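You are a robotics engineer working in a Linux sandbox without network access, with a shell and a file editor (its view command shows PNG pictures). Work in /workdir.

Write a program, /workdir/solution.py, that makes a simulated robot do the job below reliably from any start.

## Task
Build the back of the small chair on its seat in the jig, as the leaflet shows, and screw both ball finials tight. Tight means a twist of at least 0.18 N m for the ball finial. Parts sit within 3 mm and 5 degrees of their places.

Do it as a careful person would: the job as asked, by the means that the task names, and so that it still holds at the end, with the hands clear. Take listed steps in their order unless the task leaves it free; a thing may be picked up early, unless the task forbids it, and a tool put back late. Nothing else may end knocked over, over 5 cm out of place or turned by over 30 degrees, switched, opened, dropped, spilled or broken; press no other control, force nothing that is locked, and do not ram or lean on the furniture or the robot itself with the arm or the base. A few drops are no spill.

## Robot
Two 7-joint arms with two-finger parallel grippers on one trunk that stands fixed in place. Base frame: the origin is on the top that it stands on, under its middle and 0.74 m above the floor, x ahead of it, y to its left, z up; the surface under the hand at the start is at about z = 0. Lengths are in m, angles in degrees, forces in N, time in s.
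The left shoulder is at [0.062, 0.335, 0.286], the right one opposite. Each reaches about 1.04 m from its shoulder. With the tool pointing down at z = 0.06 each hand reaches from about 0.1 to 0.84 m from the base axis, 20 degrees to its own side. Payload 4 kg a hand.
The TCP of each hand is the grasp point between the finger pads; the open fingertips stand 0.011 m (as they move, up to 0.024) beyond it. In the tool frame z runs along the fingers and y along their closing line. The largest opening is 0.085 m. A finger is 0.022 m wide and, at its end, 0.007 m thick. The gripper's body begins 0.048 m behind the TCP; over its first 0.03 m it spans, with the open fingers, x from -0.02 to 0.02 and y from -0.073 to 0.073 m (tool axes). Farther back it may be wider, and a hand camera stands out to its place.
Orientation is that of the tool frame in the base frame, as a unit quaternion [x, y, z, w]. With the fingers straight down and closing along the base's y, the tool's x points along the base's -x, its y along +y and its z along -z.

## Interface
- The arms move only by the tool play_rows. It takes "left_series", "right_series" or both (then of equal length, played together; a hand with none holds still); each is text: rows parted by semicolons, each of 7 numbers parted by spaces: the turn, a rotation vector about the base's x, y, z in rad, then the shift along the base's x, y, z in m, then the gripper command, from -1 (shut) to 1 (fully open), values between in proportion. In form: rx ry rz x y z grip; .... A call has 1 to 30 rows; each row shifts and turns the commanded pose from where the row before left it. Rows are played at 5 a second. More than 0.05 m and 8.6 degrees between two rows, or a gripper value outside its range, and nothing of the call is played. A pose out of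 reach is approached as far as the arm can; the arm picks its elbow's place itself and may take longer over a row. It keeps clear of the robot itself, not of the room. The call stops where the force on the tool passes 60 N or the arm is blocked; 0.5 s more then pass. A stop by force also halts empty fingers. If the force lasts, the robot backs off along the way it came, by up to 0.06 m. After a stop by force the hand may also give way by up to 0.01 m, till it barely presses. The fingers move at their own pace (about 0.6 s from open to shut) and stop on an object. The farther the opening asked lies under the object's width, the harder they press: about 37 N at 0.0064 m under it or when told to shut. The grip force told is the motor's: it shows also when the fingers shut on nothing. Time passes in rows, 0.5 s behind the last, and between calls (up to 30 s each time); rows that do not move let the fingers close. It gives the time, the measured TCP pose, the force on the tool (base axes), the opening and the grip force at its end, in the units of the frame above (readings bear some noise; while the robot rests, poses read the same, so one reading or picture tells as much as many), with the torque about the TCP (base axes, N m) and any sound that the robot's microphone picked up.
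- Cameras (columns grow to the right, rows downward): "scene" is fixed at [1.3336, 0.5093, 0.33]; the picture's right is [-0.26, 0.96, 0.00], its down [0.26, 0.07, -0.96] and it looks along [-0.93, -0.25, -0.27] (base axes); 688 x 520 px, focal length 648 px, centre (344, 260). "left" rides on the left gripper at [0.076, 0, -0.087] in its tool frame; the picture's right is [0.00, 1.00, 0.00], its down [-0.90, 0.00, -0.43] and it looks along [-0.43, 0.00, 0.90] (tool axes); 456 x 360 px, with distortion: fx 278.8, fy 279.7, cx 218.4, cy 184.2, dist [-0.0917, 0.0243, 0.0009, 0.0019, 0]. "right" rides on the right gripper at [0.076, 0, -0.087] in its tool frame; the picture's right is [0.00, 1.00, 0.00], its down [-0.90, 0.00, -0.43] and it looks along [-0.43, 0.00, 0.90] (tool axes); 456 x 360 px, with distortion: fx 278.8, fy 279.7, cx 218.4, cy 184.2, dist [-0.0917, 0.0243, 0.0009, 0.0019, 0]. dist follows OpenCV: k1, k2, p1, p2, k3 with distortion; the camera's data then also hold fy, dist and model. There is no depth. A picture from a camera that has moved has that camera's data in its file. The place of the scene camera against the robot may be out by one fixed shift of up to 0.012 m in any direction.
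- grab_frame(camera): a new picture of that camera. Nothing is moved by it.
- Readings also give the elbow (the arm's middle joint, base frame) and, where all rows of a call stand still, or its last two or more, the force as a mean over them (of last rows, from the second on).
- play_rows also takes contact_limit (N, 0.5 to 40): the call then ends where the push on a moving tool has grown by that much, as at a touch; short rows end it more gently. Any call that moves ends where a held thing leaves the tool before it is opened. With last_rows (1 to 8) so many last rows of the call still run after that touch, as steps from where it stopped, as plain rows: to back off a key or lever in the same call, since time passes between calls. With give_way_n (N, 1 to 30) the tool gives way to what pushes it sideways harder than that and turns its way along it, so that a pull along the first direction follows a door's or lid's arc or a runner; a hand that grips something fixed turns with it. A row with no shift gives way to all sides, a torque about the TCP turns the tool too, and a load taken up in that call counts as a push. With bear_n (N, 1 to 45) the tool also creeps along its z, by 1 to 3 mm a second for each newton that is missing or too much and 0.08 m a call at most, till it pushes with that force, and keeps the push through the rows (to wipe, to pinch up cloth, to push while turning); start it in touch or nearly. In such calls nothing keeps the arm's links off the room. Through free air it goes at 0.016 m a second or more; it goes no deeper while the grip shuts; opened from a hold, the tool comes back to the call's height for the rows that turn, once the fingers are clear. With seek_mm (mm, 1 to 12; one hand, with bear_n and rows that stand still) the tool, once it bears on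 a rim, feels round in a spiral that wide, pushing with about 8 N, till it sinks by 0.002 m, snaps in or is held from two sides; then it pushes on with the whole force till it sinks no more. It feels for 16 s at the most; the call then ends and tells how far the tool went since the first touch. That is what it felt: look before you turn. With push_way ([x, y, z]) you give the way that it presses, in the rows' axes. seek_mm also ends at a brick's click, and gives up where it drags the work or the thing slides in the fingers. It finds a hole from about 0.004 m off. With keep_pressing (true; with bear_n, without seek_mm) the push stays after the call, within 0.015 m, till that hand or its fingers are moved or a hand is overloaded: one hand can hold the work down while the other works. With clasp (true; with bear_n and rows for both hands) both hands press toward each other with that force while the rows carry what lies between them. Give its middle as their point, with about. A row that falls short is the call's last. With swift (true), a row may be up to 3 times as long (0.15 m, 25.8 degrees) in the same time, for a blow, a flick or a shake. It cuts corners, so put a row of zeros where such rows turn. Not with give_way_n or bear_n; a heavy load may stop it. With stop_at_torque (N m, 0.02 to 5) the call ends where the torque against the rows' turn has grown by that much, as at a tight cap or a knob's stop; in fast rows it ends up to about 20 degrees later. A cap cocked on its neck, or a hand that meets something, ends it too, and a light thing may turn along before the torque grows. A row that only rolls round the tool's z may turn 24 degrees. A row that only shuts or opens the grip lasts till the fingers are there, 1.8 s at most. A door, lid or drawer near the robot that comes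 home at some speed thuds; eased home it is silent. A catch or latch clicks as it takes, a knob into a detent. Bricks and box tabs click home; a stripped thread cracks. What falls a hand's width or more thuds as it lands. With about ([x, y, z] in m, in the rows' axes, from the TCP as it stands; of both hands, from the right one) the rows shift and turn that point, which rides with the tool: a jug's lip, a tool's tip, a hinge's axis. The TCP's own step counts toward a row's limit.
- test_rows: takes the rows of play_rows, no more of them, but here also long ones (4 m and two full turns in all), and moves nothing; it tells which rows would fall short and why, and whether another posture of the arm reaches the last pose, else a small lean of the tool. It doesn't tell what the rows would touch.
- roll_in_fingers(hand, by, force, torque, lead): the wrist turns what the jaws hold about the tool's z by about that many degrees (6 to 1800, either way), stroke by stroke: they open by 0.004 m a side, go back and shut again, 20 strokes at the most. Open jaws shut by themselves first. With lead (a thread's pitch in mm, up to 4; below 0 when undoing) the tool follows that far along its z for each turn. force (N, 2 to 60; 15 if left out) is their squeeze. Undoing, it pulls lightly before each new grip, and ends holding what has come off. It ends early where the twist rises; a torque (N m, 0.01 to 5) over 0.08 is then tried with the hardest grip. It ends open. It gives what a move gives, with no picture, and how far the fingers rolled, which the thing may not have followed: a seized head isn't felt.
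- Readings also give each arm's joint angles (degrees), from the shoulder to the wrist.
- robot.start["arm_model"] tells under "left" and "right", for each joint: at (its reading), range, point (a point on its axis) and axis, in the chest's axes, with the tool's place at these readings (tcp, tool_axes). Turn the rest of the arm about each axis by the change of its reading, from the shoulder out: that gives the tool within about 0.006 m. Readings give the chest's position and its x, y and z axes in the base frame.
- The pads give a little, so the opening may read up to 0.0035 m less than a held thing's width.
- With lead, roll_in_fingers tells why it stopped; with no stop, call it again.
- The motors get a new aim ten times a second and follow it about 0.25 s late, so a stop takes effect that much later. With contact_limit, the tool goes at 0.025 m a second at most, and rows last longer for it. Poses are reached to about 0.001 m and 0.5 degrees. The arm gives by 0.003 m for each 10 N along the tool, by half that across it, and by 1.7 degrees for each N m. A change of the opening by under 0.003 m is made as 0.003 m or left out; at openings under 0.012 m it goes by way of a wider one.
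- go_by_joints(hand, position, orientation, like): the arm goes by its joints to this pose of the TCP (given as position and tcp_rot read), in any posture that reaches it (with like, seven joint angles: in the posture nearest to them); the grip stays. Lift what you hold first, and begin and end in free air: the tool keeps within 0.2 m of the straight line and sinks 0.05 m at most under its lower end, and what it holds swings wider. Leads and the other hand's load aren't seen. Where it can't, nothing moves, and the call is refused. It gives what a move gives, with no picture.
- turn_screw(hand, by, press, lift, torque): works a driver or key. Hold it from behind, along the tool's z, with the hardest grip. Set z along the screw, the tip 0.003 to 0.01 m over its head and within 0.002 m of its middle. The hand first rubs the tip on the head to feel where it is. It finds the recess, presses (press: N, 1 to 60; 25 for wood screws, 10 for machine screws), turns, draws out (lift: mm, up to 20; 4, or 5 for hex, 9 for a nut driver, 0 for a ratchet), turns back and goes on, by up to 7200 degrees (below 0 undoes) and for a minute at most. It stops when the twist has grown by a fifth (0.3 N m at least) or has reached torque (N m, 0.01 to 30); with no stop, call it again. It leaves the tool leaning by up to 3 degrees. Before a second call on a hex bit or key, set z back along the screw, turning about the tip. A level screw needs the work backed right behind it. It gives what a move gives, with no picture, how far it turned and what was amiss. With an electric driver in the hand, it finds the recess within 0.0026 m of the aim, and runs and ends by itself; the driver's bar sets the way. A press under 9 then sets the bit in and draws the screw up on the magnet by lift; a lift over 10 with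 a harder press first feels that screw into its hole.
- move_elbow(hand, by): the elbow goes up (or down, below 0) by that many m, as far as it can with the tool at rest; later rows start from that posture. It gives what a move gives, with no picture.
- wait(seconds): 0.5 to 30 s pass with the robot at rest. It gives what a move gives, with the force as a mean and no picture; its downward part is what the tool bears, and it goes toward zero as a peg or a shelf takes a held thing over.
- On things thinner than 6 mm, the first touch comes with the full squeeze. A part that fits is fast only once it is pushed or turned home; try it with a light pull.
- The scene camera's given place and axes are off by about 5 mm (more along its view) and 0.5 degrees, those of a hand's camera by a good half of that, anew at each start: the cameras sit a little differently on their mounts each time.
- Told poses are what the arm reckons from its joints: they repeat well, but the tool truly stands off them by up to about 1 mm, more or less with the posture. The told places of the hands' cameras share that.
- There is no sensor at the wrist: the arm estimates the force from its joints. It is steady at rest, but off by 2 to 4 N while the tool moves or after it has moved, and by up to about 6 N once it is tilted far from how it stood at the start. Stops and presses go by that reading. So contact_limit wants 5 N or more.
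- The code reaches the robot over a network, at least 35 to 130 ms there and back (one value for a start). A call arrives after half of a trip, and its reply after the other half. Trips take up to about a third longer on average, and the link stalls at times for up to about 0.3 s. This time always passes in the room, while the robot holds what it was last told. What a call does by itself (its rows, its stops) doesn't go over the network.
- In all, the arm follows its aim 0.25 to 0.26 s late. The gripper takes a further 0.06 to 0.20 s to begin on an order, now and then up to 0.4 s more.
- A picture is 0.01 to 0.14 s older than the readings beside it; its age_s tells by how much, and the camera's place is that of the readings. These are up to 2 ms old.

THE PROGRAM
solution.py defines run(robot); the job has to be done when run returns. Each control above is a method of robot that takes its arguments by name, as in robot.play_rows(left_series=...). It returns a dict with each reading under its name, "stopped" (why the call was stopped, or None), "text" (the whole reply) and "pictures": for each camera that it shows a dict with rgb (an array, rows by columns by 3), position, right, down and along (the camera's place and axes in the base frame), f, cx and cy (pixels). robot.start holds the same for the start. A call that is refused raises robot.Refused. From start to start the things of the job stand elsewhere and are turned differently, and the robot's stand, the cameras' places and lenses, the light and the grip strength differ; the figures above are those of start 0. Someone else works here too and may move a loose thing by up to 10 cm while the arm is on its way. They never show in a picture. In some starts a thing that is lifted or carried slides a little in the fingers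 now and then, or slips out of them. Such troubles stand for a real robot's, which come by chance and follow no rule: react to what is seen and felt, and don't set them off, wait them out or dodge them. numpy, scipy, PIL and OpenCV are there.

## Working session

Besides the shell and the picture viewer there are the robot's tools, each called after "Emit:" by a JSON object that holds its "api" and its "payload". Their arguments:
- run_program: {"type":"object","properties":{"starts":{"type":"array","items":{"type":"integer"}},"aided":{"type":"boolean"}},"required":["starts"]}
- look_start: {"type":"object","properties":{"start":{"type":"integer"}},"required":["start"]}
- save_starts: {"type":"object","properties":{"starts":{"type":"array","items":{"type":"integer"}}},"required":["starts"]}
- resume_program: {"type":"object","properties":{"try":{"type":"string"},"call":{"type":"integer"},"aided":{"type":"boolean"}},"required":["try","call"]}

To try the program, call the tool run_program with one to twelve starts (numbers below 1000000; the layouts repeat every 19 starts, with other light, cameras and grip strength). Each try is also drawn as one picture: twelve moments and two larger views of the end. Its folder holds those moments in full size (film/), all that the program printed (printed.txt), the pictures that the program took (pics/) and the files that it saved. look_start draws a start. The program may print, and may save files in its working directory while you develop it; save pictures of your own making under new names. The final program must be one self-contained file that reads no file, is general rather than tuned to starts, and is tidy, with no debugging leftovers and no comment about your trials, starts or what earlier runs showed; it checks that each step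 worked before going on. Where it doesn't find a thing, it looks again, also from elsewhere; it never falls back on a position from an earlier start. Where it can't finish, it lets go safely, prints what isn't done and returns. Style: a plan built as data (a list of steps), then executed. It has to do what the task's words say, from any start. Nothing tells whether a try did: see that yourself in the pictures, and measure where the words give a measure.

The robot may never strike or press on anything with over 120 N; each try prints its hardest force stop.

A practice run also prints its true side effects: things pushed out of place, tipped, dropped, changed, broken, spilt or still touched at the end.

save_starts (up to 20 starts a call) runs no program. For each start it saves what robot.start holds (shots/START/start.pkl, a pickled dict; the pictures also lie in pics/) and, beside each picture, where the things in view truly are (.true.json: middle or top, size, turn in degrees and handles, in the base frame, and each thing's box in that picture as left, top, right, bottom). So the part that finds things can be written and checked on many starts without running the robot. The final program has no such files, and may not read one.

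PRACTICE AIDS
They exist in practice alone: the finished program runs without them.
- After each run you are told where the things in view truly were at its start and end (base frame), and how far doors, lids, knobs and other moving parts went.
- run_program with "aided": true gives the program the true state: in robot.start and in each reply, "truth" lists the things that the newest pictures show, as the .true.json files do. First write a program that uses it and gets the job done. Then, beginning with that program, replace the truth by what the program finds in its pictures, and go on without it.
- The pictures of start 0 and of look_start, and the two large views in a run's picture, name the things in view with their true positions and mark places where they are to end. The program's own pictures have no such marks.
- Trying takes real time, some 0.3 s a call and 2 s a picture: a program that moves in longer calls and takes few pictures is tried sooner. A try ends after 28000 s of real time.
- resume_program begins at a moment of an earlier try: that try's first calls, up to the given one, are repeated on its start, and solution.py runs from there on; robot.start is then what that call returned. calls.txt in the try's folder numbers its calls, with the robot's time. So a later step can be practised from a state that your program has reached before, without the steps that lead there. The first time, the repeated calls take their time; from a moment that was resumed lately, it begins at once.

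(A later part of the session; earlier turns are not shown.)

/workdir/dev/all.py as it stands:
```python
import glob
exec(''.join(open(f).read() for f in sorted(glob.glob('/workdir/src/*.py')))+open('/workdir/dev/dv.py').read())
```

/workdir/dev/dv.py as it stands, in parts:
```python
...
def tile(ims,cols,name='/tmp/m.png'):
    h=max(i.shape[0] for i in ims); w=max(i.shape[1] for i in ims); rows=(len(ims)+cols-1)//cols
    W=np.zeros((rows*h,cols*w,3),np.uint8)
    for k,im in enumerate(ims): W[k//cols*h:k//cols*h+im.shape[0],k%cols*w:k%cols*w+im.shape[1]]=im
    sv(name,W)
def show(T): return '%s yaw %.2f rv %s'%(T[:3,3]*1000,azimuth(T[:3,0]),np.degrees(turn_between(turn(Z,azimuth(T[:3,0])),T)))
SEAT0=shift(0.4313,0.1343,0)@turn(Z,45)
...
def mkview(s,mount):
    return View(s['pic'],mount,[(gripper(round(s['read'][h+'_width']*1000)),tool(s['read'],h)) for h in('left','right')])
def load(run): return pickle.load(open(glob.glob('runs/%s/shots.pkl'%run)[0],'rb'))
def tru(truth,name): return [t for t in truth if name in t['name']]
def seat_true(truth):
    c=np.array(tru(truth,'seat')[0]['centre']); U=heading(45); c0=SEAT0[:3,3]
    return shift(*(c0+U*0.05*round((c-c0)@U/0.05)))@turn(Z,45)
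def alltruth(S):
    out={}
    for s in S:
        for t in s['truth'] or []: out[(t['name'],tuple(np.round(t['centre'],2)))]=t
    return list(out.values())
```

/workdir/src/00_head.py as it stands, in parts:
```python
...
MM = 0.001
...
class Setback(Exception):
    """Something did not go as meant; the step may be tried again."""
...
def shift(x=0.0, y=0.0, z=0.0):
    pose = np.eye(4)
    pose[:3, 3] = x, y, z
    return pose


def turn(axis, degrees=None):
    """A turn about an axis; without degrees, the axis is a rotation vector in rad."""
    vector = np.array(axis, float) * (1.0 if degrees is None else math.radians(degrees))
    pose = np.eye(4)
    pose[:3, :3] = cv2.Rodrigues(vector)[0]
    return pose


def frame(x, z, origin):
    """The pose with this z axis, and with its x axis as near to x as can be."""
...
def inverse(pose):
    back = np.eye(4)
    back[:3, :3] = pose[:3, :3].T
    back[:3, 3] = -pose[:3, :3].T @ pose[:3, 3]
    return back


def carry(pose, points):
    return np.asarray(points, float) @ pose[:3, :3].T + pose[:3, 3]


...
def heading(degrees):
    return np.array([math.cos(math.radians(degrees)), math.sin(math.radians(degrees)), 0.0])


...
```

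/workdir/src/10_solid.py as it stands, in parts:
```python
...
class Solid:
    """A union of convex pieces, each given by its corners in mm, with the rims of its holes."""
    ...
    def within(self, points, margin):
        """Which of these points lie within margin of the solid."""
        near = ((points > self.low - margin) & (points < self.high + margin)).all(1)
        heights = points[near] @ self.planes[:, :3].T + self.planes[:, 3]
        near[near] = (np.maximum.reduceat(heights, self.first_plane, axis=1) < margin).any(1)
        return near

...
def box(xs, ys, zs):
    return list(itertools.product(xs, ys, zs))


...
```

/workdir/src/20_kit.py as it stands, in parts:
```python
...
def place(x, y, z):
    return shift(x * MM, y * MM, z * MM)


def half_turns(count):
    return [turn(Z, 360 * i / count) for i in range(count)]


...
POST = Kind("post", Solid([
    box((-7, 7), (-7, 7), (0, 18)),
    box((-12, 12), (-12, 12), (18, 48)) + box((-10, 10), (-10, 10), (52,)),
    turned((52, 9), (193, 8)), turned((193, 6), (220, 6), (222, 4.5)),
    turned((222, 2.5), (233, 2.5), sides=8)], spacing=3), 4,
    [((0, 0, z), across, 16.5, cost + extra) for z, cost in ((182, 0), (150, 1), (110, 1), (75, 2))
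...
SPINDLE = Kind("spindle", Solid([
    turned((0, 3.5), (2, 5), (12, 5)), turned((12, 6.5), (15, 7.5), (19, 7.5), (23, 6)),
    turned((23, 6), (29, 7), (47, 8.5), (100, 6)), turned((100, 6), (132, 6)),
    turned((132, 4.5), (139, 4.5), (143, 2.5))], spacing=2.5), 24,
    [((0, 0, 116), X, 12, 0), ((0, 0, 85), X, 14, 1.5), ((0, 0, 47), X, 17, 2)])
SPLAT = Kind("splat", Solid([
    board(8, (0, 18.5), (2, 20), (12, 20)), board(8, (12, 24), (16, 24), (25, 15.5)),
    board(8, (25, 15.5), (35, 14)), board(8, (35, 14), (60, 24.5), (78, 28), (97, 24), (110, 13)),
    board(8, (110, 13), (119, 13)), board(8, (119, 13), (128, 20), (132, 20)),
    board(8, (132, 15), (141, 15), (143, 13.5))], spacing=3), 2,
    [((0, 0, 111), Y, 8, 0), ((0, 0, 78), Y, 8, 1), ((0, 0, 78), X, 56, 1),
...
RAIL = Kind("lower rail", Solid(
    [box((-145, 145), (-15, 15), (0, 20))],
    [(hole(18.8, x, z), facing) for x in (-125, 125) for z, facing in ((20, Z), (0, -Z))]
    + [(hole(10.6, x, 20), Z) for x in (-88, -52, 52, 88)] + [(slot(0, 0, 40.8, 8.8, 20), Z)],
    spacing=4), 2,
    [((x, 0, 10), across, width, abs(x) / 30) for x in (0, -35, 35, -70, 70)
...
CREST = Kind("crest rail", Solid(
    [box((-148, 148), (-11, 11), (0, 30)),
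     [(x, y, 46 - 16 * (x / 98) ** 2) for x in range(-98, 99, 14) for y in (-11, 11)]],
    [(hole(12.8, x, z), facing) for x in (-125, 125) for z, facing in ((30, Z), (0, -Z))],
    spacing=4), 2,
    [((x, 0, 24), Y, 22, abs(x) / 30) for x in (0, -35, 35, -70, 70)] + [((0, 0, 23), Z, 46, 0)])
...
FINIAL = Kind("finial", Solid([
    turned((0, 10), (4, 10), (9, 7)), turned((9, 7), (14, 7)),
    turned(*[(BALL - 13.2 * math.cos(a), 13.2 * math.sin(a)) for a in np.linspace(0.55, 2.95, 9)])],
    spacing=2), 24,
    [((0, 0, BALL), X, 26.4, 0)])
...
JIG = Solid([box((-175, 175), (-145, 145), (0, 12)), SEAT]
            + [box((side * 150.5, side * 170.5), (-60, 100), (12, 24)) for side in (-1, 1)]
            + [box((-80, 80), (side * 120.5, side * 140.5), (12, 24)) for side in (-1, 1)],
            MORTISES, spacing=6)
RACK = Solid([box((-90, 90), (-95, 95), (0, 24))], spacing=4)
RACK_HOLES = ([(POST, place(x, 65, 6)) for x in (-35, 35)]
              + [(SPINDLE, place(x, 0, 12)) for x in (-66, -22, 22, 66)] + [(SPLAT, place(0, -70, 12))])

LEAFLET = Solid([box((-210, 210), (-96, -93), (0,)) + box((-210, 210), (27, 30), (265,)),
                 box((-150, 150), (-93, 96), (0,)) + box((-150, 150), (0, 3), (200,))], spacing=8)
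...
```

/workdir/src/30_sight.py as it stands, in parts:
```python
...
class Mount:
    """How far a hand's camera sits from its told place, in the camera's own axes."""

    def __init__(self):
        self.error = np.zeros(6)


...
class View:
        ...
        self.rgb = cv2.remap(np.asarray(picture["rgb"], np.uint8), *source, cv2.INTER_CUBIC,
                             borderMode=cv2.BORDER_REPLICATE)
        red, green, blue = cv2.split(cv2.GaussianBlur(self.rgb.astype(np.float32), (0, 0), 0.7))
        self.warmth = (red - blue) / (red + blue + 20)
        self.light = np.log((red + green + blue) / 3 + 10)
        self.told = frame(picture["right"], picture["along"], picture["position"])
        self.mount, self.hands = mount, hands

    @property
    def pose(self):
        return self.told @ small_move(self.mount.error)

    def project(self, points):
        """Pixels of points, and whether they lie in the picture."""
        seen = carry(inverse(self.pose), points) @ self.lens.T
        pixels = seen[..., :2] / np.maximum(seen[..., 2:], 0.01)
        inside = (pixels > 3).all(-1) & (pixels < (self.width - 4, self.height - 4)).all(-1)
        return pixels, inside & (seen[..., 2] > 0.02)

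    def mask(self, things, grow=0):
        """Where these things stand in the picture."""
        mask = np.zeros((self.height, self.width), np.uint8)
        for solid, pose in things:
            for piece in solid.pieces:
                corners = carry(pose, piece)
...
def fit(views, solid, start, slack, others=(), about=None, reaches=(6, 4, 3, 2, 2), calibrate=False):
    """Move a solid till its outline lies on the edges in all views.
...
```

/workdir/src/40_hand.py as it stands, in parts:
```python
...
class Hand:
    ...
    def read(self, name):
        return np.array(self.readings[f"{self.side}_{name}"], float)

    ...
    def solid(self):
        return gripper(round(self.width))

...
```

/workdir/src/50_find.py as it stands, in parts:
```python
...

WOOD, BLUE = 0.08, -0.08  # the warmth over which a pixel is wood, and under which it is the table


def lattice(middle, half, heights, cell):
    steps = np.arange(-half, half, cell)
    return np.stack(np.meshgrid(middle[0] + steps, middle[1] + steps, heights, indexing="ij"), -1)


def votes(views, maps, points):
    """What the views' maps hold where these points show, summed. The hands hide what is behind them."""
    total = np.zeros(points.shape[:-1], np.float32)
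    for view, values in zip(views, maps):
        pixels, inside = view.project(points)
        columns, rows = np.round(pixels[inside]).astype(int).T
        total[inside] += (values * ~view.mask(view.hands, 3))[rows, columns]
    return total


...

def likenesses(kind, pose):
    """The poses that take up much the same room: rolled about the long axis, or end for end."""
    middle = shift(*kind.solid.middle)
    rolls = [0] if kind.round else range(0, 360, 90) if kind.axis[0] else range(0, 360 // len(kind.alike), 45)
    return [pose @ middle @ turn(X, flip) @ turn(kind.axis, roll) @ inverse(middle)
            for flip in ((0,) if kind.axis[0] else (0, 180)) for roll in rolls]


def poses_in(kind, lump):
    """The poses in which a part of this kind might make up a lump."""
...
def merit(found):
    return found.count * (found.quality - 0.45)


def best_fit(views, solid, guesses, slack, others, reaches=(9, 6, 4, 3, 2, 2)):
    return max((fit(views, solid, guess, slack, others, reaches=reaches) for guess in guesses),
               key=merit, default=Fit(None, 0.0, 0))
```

View /tmp/m.png

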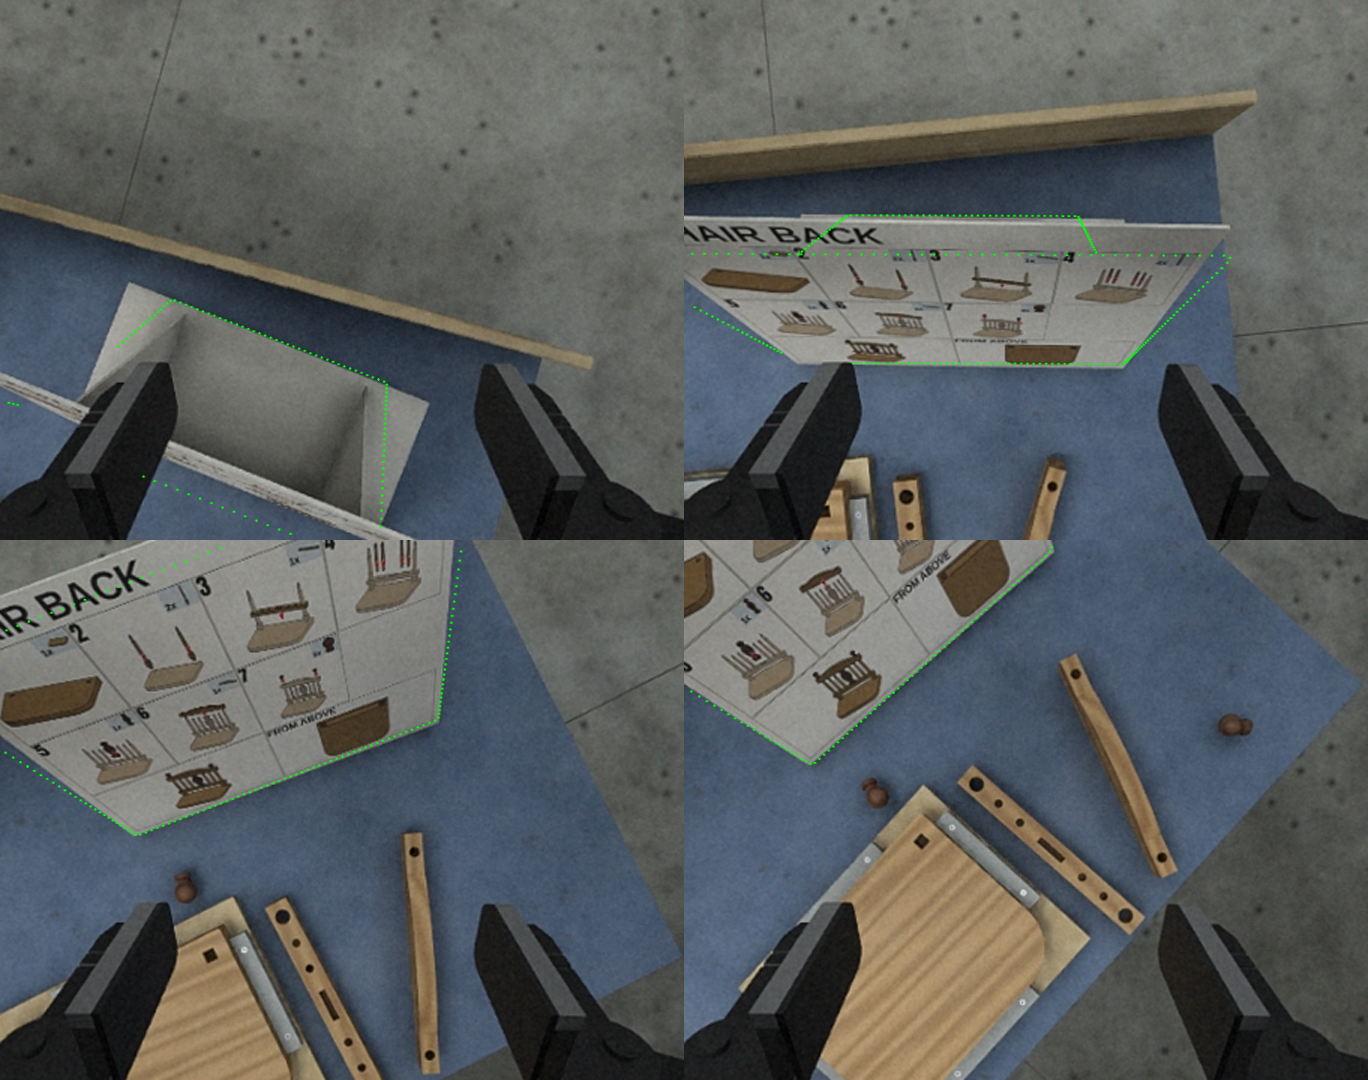

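```bash
cd /workdir && python3 - <<'EOF'
s=open('/workdir/src/20_kit.py').read()
a=s.index('LEAFLET = '); b=s.index('TABLE = ')
s=s[:a]+'''LEAFLET = Solid([box((-210, 210), (-96, -93), (0,)) + box((-210, 210), (44, 47), (265,)),
                 box((-210, 210), (-93, 96), (0, 2)),
                 box((-150, 150), (-90, 90), (2,)) + box((-150, 150), (10,), (200,))], spacing=8)
'''+s[b:]
open('/workdir/src/20_kit.py','w').write(s)
s=open('/workdir/src/30_sight.py').read()
s=s.replace('''    """How far a hand's camera sits from its told place, in the camera's own axes."""

    def __init__(self):
        self.error = np.zeros(6)
''','''    """A hand camera's faults: how far it sits from its told place, in its own axes, and its colour cast."""

    def __init__(self):
        self.error, self.cast = np.zeros(6), 0.0
''')
s=s.replace('''    def project(self''','''    @property
    def wood(self):
        return self.warmth > self.mount.cast + 0.085

    @property
    def blue(self):
        return self.warmth < self.mount.cast - 0.08

    def project(self''')
open('/workdir/src/30_sight.py','w').write(s)
s=open('/workdir/src/50_find.py').read()
s=s.replace('''WOOD, BLUE = 0.08, -0.08  # the warmth over which a pixel is wood, and under which it is the table


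''','')
a=s.index('def votes('); b=s.index('def likenesses(')
s=s[:a]+'''def votes(views, rate, points, known=()):
    """How the views rate the pixels of these points, summed. What is known, or a hand, has no vote."""
    total = np.zeros(points.shape[:-1], np.float32)
    for view in views:
        pixels, inside = view.project(points)
        columns, rows = np.round(pixels[inside]).astype(int).T
        total[inside] += (rate(view) * ~view.mask([*known, *view.hands], 3))[rows, columns]
    return total


def find_table(views):
    """The space over the table, which is the hull of the largest blue patch."""
    views[0].mount.cast = np.percentile([view.warmth for view in views], 10) + 0.185
    points = lattice(np.mean([view.pose[:3, 3] for view in views], axis=0), 1.0, [0.0], 0.01)[:, :, 0]
    blue = votes(views, lambda view: 1.5 * view.blue - 0.5, points) > 0
    labels, _ = ndimage.label(ndimage.binary_closing(blue, iterations=2))
    patch = points[labels == 1 + np.argmax(np.bincount(labels.ravel(), minlength=2)[1:])] / MM
    if len(patch) < 100:
        raise Setback("the table is not in view")
    return Solid([np.vstack([patch - 50 * Z, patch + 300 * Z])], spacing=1000)


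def find_footprint(views, solid, height, shows, table, known):
    """The poses at which the footprint of a solid stands out best from the blue of the table."""
    cell = 5 * MM
    points = lattice(table.middle, max(table.high - table.middle), [height], cell)[:, :, 0]
    seen = np.clip(votes(views, lambda view: 1.0 * shows(view) - view.blue, points, known), -1, 1)
    seen *= table.within(points.reshape(-1, 3), 0).reshape(seen.shape)
    half = (solid.high - solid.low)[:2] / 2
    around = lattice((0, 0), cell * round(np.hypot(*half) / cell + 6), [0.0], cell)[:, :, 0]
    best = (-np.inf, None)
    for yaw in range(0, 180, 2):
        beyond = (np.abs(carry(turn(Z, -yaw), around)[..., :2]) - half).max(-1)
        core, rim = (beyond < 0) & (beyond > -0.04), (beyond > 0) & (beyond < 0.02)
        match = cv2.filter2D(seen, -1, core / core.sum() - rim / rim.sum(), borderType=cv2.BORDER_CONSTANT)
        x, y, _ = points[np.unravel_index(np.argmax(match), match.shape)]
        best = max(best, (match.max(), shift(x, y) @ turn(Z, yaw)), key=lambda option: option[0])
    return [best[1] @ quarter for quarter in half_turns(4)]


def find_lumps(views, points, table, jig, known):
    """Clouds of the points at which the views agree on unknown wood, the largest first."""
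    def rate(view):
        darker = cv2.morphologyEx(view.light, cv2.MORPH_BLACKHAT, np.ones((41, 41), np.uint8)) > 0.25
        on_jig = np.where(ndimage.binary_dilation(darker, iterations=3), 1.0, -0.6)
        return np.where(view.wood, np.where(view.mask([(JIG, jig)], 3), on_jig, 1.0), -1.5)

    filled = votes(views, rate, points, known) > 1.2
    filled[filled] = (table.within(points[filled], -5 * MM)
                      & ~JIG.within(carry(inverse(jig), points[filled]), 2 * MM))
    labels, count = ndimage.label(ndimage.binary_dilation(filled))
    lumps = [points[filled & (labels == label)] for label in range(1, count + 1)]
    return sorted((lump for lump in lumps if len(lump) > 8), key=len, reverse=True)[:8]


'''+s[b:]
open('/workdir/src/50_find.py','w').write(s)
EOF
cat >> dev/dv.py <<'EOF'
def true_pose(t):
    n=t['name']; c=np.array(t['centre'])
    if 'finial' in n and t['tilt']>60:
        d=heading(t['yaw']-90)*np.sin(np.radians(t['tilt']))+Z*np.cos(np.radians(t['tilt']))
        return frame(np.cross(Z,d),d,c-d*0.019)
    k=kind_of(n); return shift(*c)@turn(Z,t['yaw'])@shift(*-k.solid.middle)
def kind_of(n): return POST if 'post' in n else SPINDLE if 'spindle' in n else SPLAT if 'splat' in n else RAIL if 'lower' in n else CREST if 'crest' in n else FINIAL if 'finial' in n else None
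def err(kind,pose,truth):
    best=None
    for t in truth:
        if kind_of(t['name']) is kind:
            T=true_pose(t); d=carry(pose,kind.solid.middle)-np.array(t['centre'])
            a=np.degrees(np.arccos(np.clip((pose[:3,:3]@kind.axis)@(T[:3,:3]@kind.axis),-1,1)))
            if kind.axis[0]: a=min(a,180-a)
            if best is None or np.linalg.norm(d)<best[0]: best=(np.linalg.norm(d),'%s d%s ax%.1f up%.0f'%(kind.name,(d*1000).round(1),a,np.degrees(np.arccos(np.clip(pose[2,2],-1,1)))))
    return best[1] if best else kind.name+' ?'
EOF
cat > /tmp/t1.py <<'EOF'
exec(open('dev/all.py').read())
ims=[]
for run in ['018_start0']+['019_start%d'%i for i in (4,6,9,12,17,18)]:
    S=load(run)[-7:]; TR=alltruth(load(run)); T=seat_true(TR) if tru(TR,'seat') else SEAT0; m=Mount()
    V=[mkview(s,m) for s in S]; t0=time.time()
    table=find_table(V)
    f=best_fit(V,JIG,find_footprint(V,JIG,0.02,lambda v:v.wood,table,[]),(10,10,0,0,0,3),[]); 
    jig=fit(V,JIG,f.pose,(5,5,0,0,0,1),calibrate=True).pose; known=[(JIG,jig)]
    G=find_footprint(V,RACK,0.024,lambda v:~v.wood&~v.blue,table,known)
    R=[fit(V,RACK,g,(10,10,0,0,0,3)).pose for g in G]
    mer=[sum(merit(fit(V,k.solid,r@p,(1,1,0,0,0,0),reaches=(3,))) for k,p in RACK_HOLES) for r in R]
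    rack=R[np.argmax(mer)]; known+=[(RACK,rack)]+[(k.solid,rack@p) for k,p in RACK_HOLES]
    G=find_footprint(V,LEAFLET,0.0,lambda v:~v.blue,table,known)
    lf=tru(TR,'leaflet')[0]; LF=shift(*lf['centre'][:2])@turn(Z,lf['yaw'])
    f=best_fit(V,LEAFLET,[g@shift(x,y) for g in G[::2] for x in(-.03,0,.03) for y in (-.02,0,.02)],(20,20,0,0,0,5),known)
    print(run,'cast %.2f'%m.cast,'rack',show(inverse(T)@rack)[:36],np.round(mer),'leaf',show(inverse(LF)@G[0])[:36],show(inverse(LF)@f.pose)[:36],round(f.quality,2),round(time.time()-t0,1))
    known.append((LEAFLET,f.pose))
    L=find_lumps(V,lattice(table.middle,0.8,[0.008,0.016],0.004),table,jig,known[1:])
    print('   lumps',[len(l) for l in L],round(time.time()-t0,1))
    for kind in (RAIL,CREST,FINIAL):
        for l in L:
            P=poses_in(kind,l)
            if P:
                f=best_fit(V,kind.solid,P,(10,10,10,10,10,10),known); print('     ',len(l),len(P),err(kind,f.pose,TR),'q %.2f m %.0f'%(f.quality,merit(f)))
    print(round(time.time()-t0,1))
EOF
python3 /tmp/t1.py
```

```text
018_start0 cast 0.01 rack [-317.06   25.82    0.  ] yaw -0.28  [1006. -627.  326. -630.] leaf [50.18 -3.34  0.  ] yaw -1.00 rv [ 0 [17.66 -1.71  0.  ] yaw -0.79 rv [0. 0.49 4.6
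   lumps [1122, 1061, 81, 46, 29, 20, 16, 15] 5.1
      1122 4 lower rail d[-0.6 -3.5  0.7] ax0.2 up0 q 0.86 m 393
      1061 4 lower rail d[ 86.7 100.1   3.8] ax23.9 up96 q 0.70 m 135
      1122 4 crest rail d[ -80.4 -100.3  -12. ] ax22.8 up94 q 0.72 m 183
      1061 4 crest rail d[ 0.2 -2.9 -1.8] ax0.8 up1 q 0.92 m 300
      81 14 finial d[-0.5 -1.2 -2.8] ax7.3 up76 q 0.87 m 178
      46 14 finial d[  -1.7 -368.5    2.7] ax149.1 up90 q 0.79 m 17
      29 14 finial d[ 199.  -159.6   -9.2] ax66.5 up82 q 0.77 m 14
      20 14 finial d[ 72.8 -29.9  -2.7] ax102.0 up94 q 0.62 m 24
      16 14 finial d[  69.6 -365.1    1.1] ax165.7 up98 q 0.74 m 28
      15 14 finial d[-164.2 -246.2   -3.4] ax20.0 up88 q 0.65 m 29
13.1
019_start4 cast 0.01 rack [-313.85   23.98    0.  ] yaw 0.09 r [ 935. -719.  236. -735.] leaf [30.61  0.14  0.  ] yaw 1.00 rv [ 0. [-1.13 -0.05  0.  ] yaw 0.42 rv [-0. 0.75 4.3
   lumps [1123, 377, 72, 72, 46, 21, 11] 4.7
      1123 4 lower rail d[0.1 0.3 0. ] ax0.2 up3 q 0.82 m 362
      377 12 lower rail d[256.9 -11.2   9.1] ax72.5 up96 q 0.78 m 114
      1123 4 crest rail d[-260.3    3.6  -14.9] ax71.9 up83 q 0.58 m 90
      377 12 crest rail d[0.5 1.2 0.4] ax0.2 up0 q 0.89 m 189
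      72 14 finial d[-1.   1.  -1.9] ax6.6 up76 q 0.86 m 104
      72 14 finial d[-0.6  0.6 -0. ] ax7.7 up91 q 0.85 m 90
      46 14 finial d[231.1  61.8   5.1] ax92.0 up9 q 0.67 m 33
      21 14 finial d[ -89.1 -215.    -4.8] ax98.5 up87 q 0.58 m 35
      11 14 finial d[-102.5 -215.6   -7.2] ax169.3 up90 q 0.78 m 19
12.9
019_start6 cast 0.01 rack [-313.36   27.22   -0.  ] yaw 0.04 r [ 465. -790.  -95. -807.] leaf [-3.48  0.21  0.  ] yaw 1.00 rv [ 0. [-1.64  2.28  0.  ] yaw -0.02 rv [-0 0.59 4.1
   lumps [1094, 783, 72, 67, 21] 4.4
      1094 4 lower rail d[-2.8  2.4  0.2] ax0.3 up5 q 0.76 m 303
      783 12 lower rail d[164.4 240.   22.5] ax49.7 up112 q 0.61 m 60
      1094 4 crest rail d[-169.3 -226.5  -12.2] ax45.2 up95 q 0.63 m 129
      783 12 crest rail d[-2.3  4.1 -4.6] ax1.2 up1 q 0.91 m 186
      72 14 finial d[-3.1  3.6 -4.4] ax13.2 up70 q 0.84 m 129
      67 14 finial d[-3.   3.2 -3.5] ax12.9 up70 q 0.84 m 102
      21 14 finial d[-152.5  -61.    -4.7] ax26.9 up95 q 0.65 m 29
10.3
019_start9 cast 0.04 rack [-314.98   23.8     0.  ] yaw 0.03 r [ 693. -557.  154. -620.] leaf [26.41 -3.27  0.  ] yaw 1.00 rv [ 0. [-1.91 -1.68  0.  ] yaw 0.31 rv [-0. 0.82 4.2
   lumps [1141, 724, 73, 69, 19] 4.6
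      1141 4 lower rail d[ 0.5 -1.7  0.4] ax0.1 up3 q 0.77 m 363
      724 12 lower rail d[213.5  69.1   1.6] ax68.0 up82 q 0.69 m 111
      1141 4 crest rail d[-209.   -71.   -12.6] ax67.8 up105 q 0.52 m 59
      724 12 crest rail d[-0.4 -0.4  0.7] ax0.1 up1 q 0.86 m 240
      73 14 finial d[-0.4 -2.2 -0.3] ax20.1 up103 q 0.85 m 132
      69 14 finial d[-1.4 -1.5 -1.7] ax1.4 up83 q 0.83 m 97
      19 14 finial d[ -48.3 -228.1   -3.6] ax102.2 up88 q 0.54 m 12
11.0
019_start12 cast 0.00 rack [-311.59   24.86   -0.  ] yaw 0.21 r [ 433. -809.  -64. -812.] leaf [-16.95  -0.94   0.  ] yaw -1.00 rv  [-1.33  1.55  0.  ] yaw -0.11 rv [-0 0.71 4.2
   lumps [1129, 926, 91, 68, 20, 10] 4.7
      1129 4 lower rail d[-1.8  4.9 -2.9] ax1.3 up3 q 0.77 m 209
      926 4 lower rail d[-153.2 -186.     2.2] ax29.8 up85 q 0.57 m 70
      1129 4 crest rail d[148.8 188.4 -20.7] ax32.0 up93 q 0.66 m 98
      926 4 crest rail d[-1.3  3.8 -1.8] ax0.5 up1 q 0.81 m 262
      91 14 finial d[-1.4  3.6 -2. ] ax2.0 up82 q 0.82 m 114
      68 14 finial d[-1.8  2.7 -1.8] ax22.6 up105 q 0.82 m 111
      20 14 finial d[-186.  -107.8   -4.8] ax153.5 up95 q 0.65 m 28
9.5
019_start17 cast 0.00 rack [-313.15   21.42    0.  ] yaw 0.38 r [1003. -683.  260. -717.] leaf [-12.39  -1.75   0.  ] yaw 1.00 rv [ [-1.01  1.99  0.  ] yaw -0.06 rv [-0 0.7 4.2
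   lumps [1094, 980, 91, 75, 34, 20, 15, 9] 4.5
      1094 4 lower rail d[0.8 2.5 0.2] ax0.6 up4 q 0.83 m 324
      980 4 lower rail d[-82.5 -54.3   2. ] ax17.7 up83 q 0.67 m 144
      1094 4 crest rail d[ 78.1  54.  -15.6] ax16.4 up95 q 0.68 m 134
      980 4 crest rail d[ 1.4  2.1 -0.2] ax0.8 up1 q 0.86 m 333
      91 14 finial d[ 0.4  1.4 -1.4] ax2.3 up83 q 0.84 m 135
      75 14 finial d[ 1.2  0.1 -1.6] ax3.4 up80 q 0.86 m 173
      34 14 finial d[  89.3 -135.9   -7.9] ax84.0 up85 q 0.85 m 13
      20 14 finial d[-272.2 -226.7   -4.5] ax2.9 up85 q 0.66 m 23
      15 14 finial d[-43.2   6.1  -1.3] ax28.3 up111 q 0.57 m 31
11.3
019_start18 cast 0.01 rack [-312.57   24.38   -0.  ] yaw 0.28 r [1047. -667.  287. -675.] leaf [-26.58   2.46   0.  ] yaw -0.00 rv  [0.13 3.21 0.  ] yaw -0.12 rv [-0.   0.7 4.3
   lumps [1112, 939, 35, 33, 27] 4.7
      1112 4 lower rail d[0.3 3.3 0.6] ax0.3 up3 q 0.87 m 404
      939 4 lower rail d[ 33.8 115.1   1.3] ax14.8 up82 q 0.69 m 142
      1112 4 crest rail d[ -28.5 -104.3  -11.9] ax14.7 up92 q 0.68 m 165
      939 4 crest rail d[-0.   3.4 -0.2] ax0.2 up0 q 0.90 m 352
      35 14 finial d[-0.8  4.1 -0.3] ax5.4 up78 q 0.92 m 62
      33 14 finial d[-311.1 -116.2   -6.6] ax66.3 up80 q 0.82 m 25
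      27 14 finial d[-246.7 -149.2   -3. ] ax136.7 up91 q 0.50 m 6
9.4
```

```bash
cd /workdir && cat > /tmp/t2.py <<'EOF'
exec(open('dev/all.py').read())
ims=[]
for run in ['018_start0','019_start17','019_start18']:
    S=load(run)[-7:]; TR=alltruth(load(run)); T=seat_true(TR) if tru(TR,'seat') else SEAT0; m=Mount()
    V=[mkview(s,m) for s in S]; table=find_table(V)
    jig=fit(V,JIG,T,(5,5,0,0,0,1),calibrate=True,reaches=(9,6,4,3,2,2)).pose; rack=jig@place(-315,25,0)
    lf=tru(TR,'leaflet')[0]; LF=shift(*lf['centre'][:2])@turn(Z,lf['yaw'])
    known=[(RACK,rack)]+[(k.solid,rack@p) for k,p in RACK_HOLES]+[(LEAFLET,LF)]
    pts=lattice((0.5,0.25),0.45,[0.012],0.002)
    def rate(view):
        darker = cv2.morphologyEx(view.light, cv2.MORPH_BLACKHAT, np.ones((41, 41), np.uint8)) > 0.25
        on_jig = np.where(ndimage.binary_dilation(darker, iterations=3), 1.0, -0.6)
        return np.where(view.wood, np.where(view.mask([(JIG, jig)], 3), on_jig, 1.0), -1.5)
    v=votes(V,rate,pts,known)[:,:,0]
    im=np.stack([np.clip(v*60,0,255),255*(v>1.2),np.clip(-v*40,0,255)],-1).astype(np.uint8); im[~table.within(pts.reshape(-1,3),0).reshape(v.shape)]//=2
    ims.append(im[::-1,::-1])
tile(ims,3)
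EOF
python3 /tmp/t2.py
```

```text
(no output)
```

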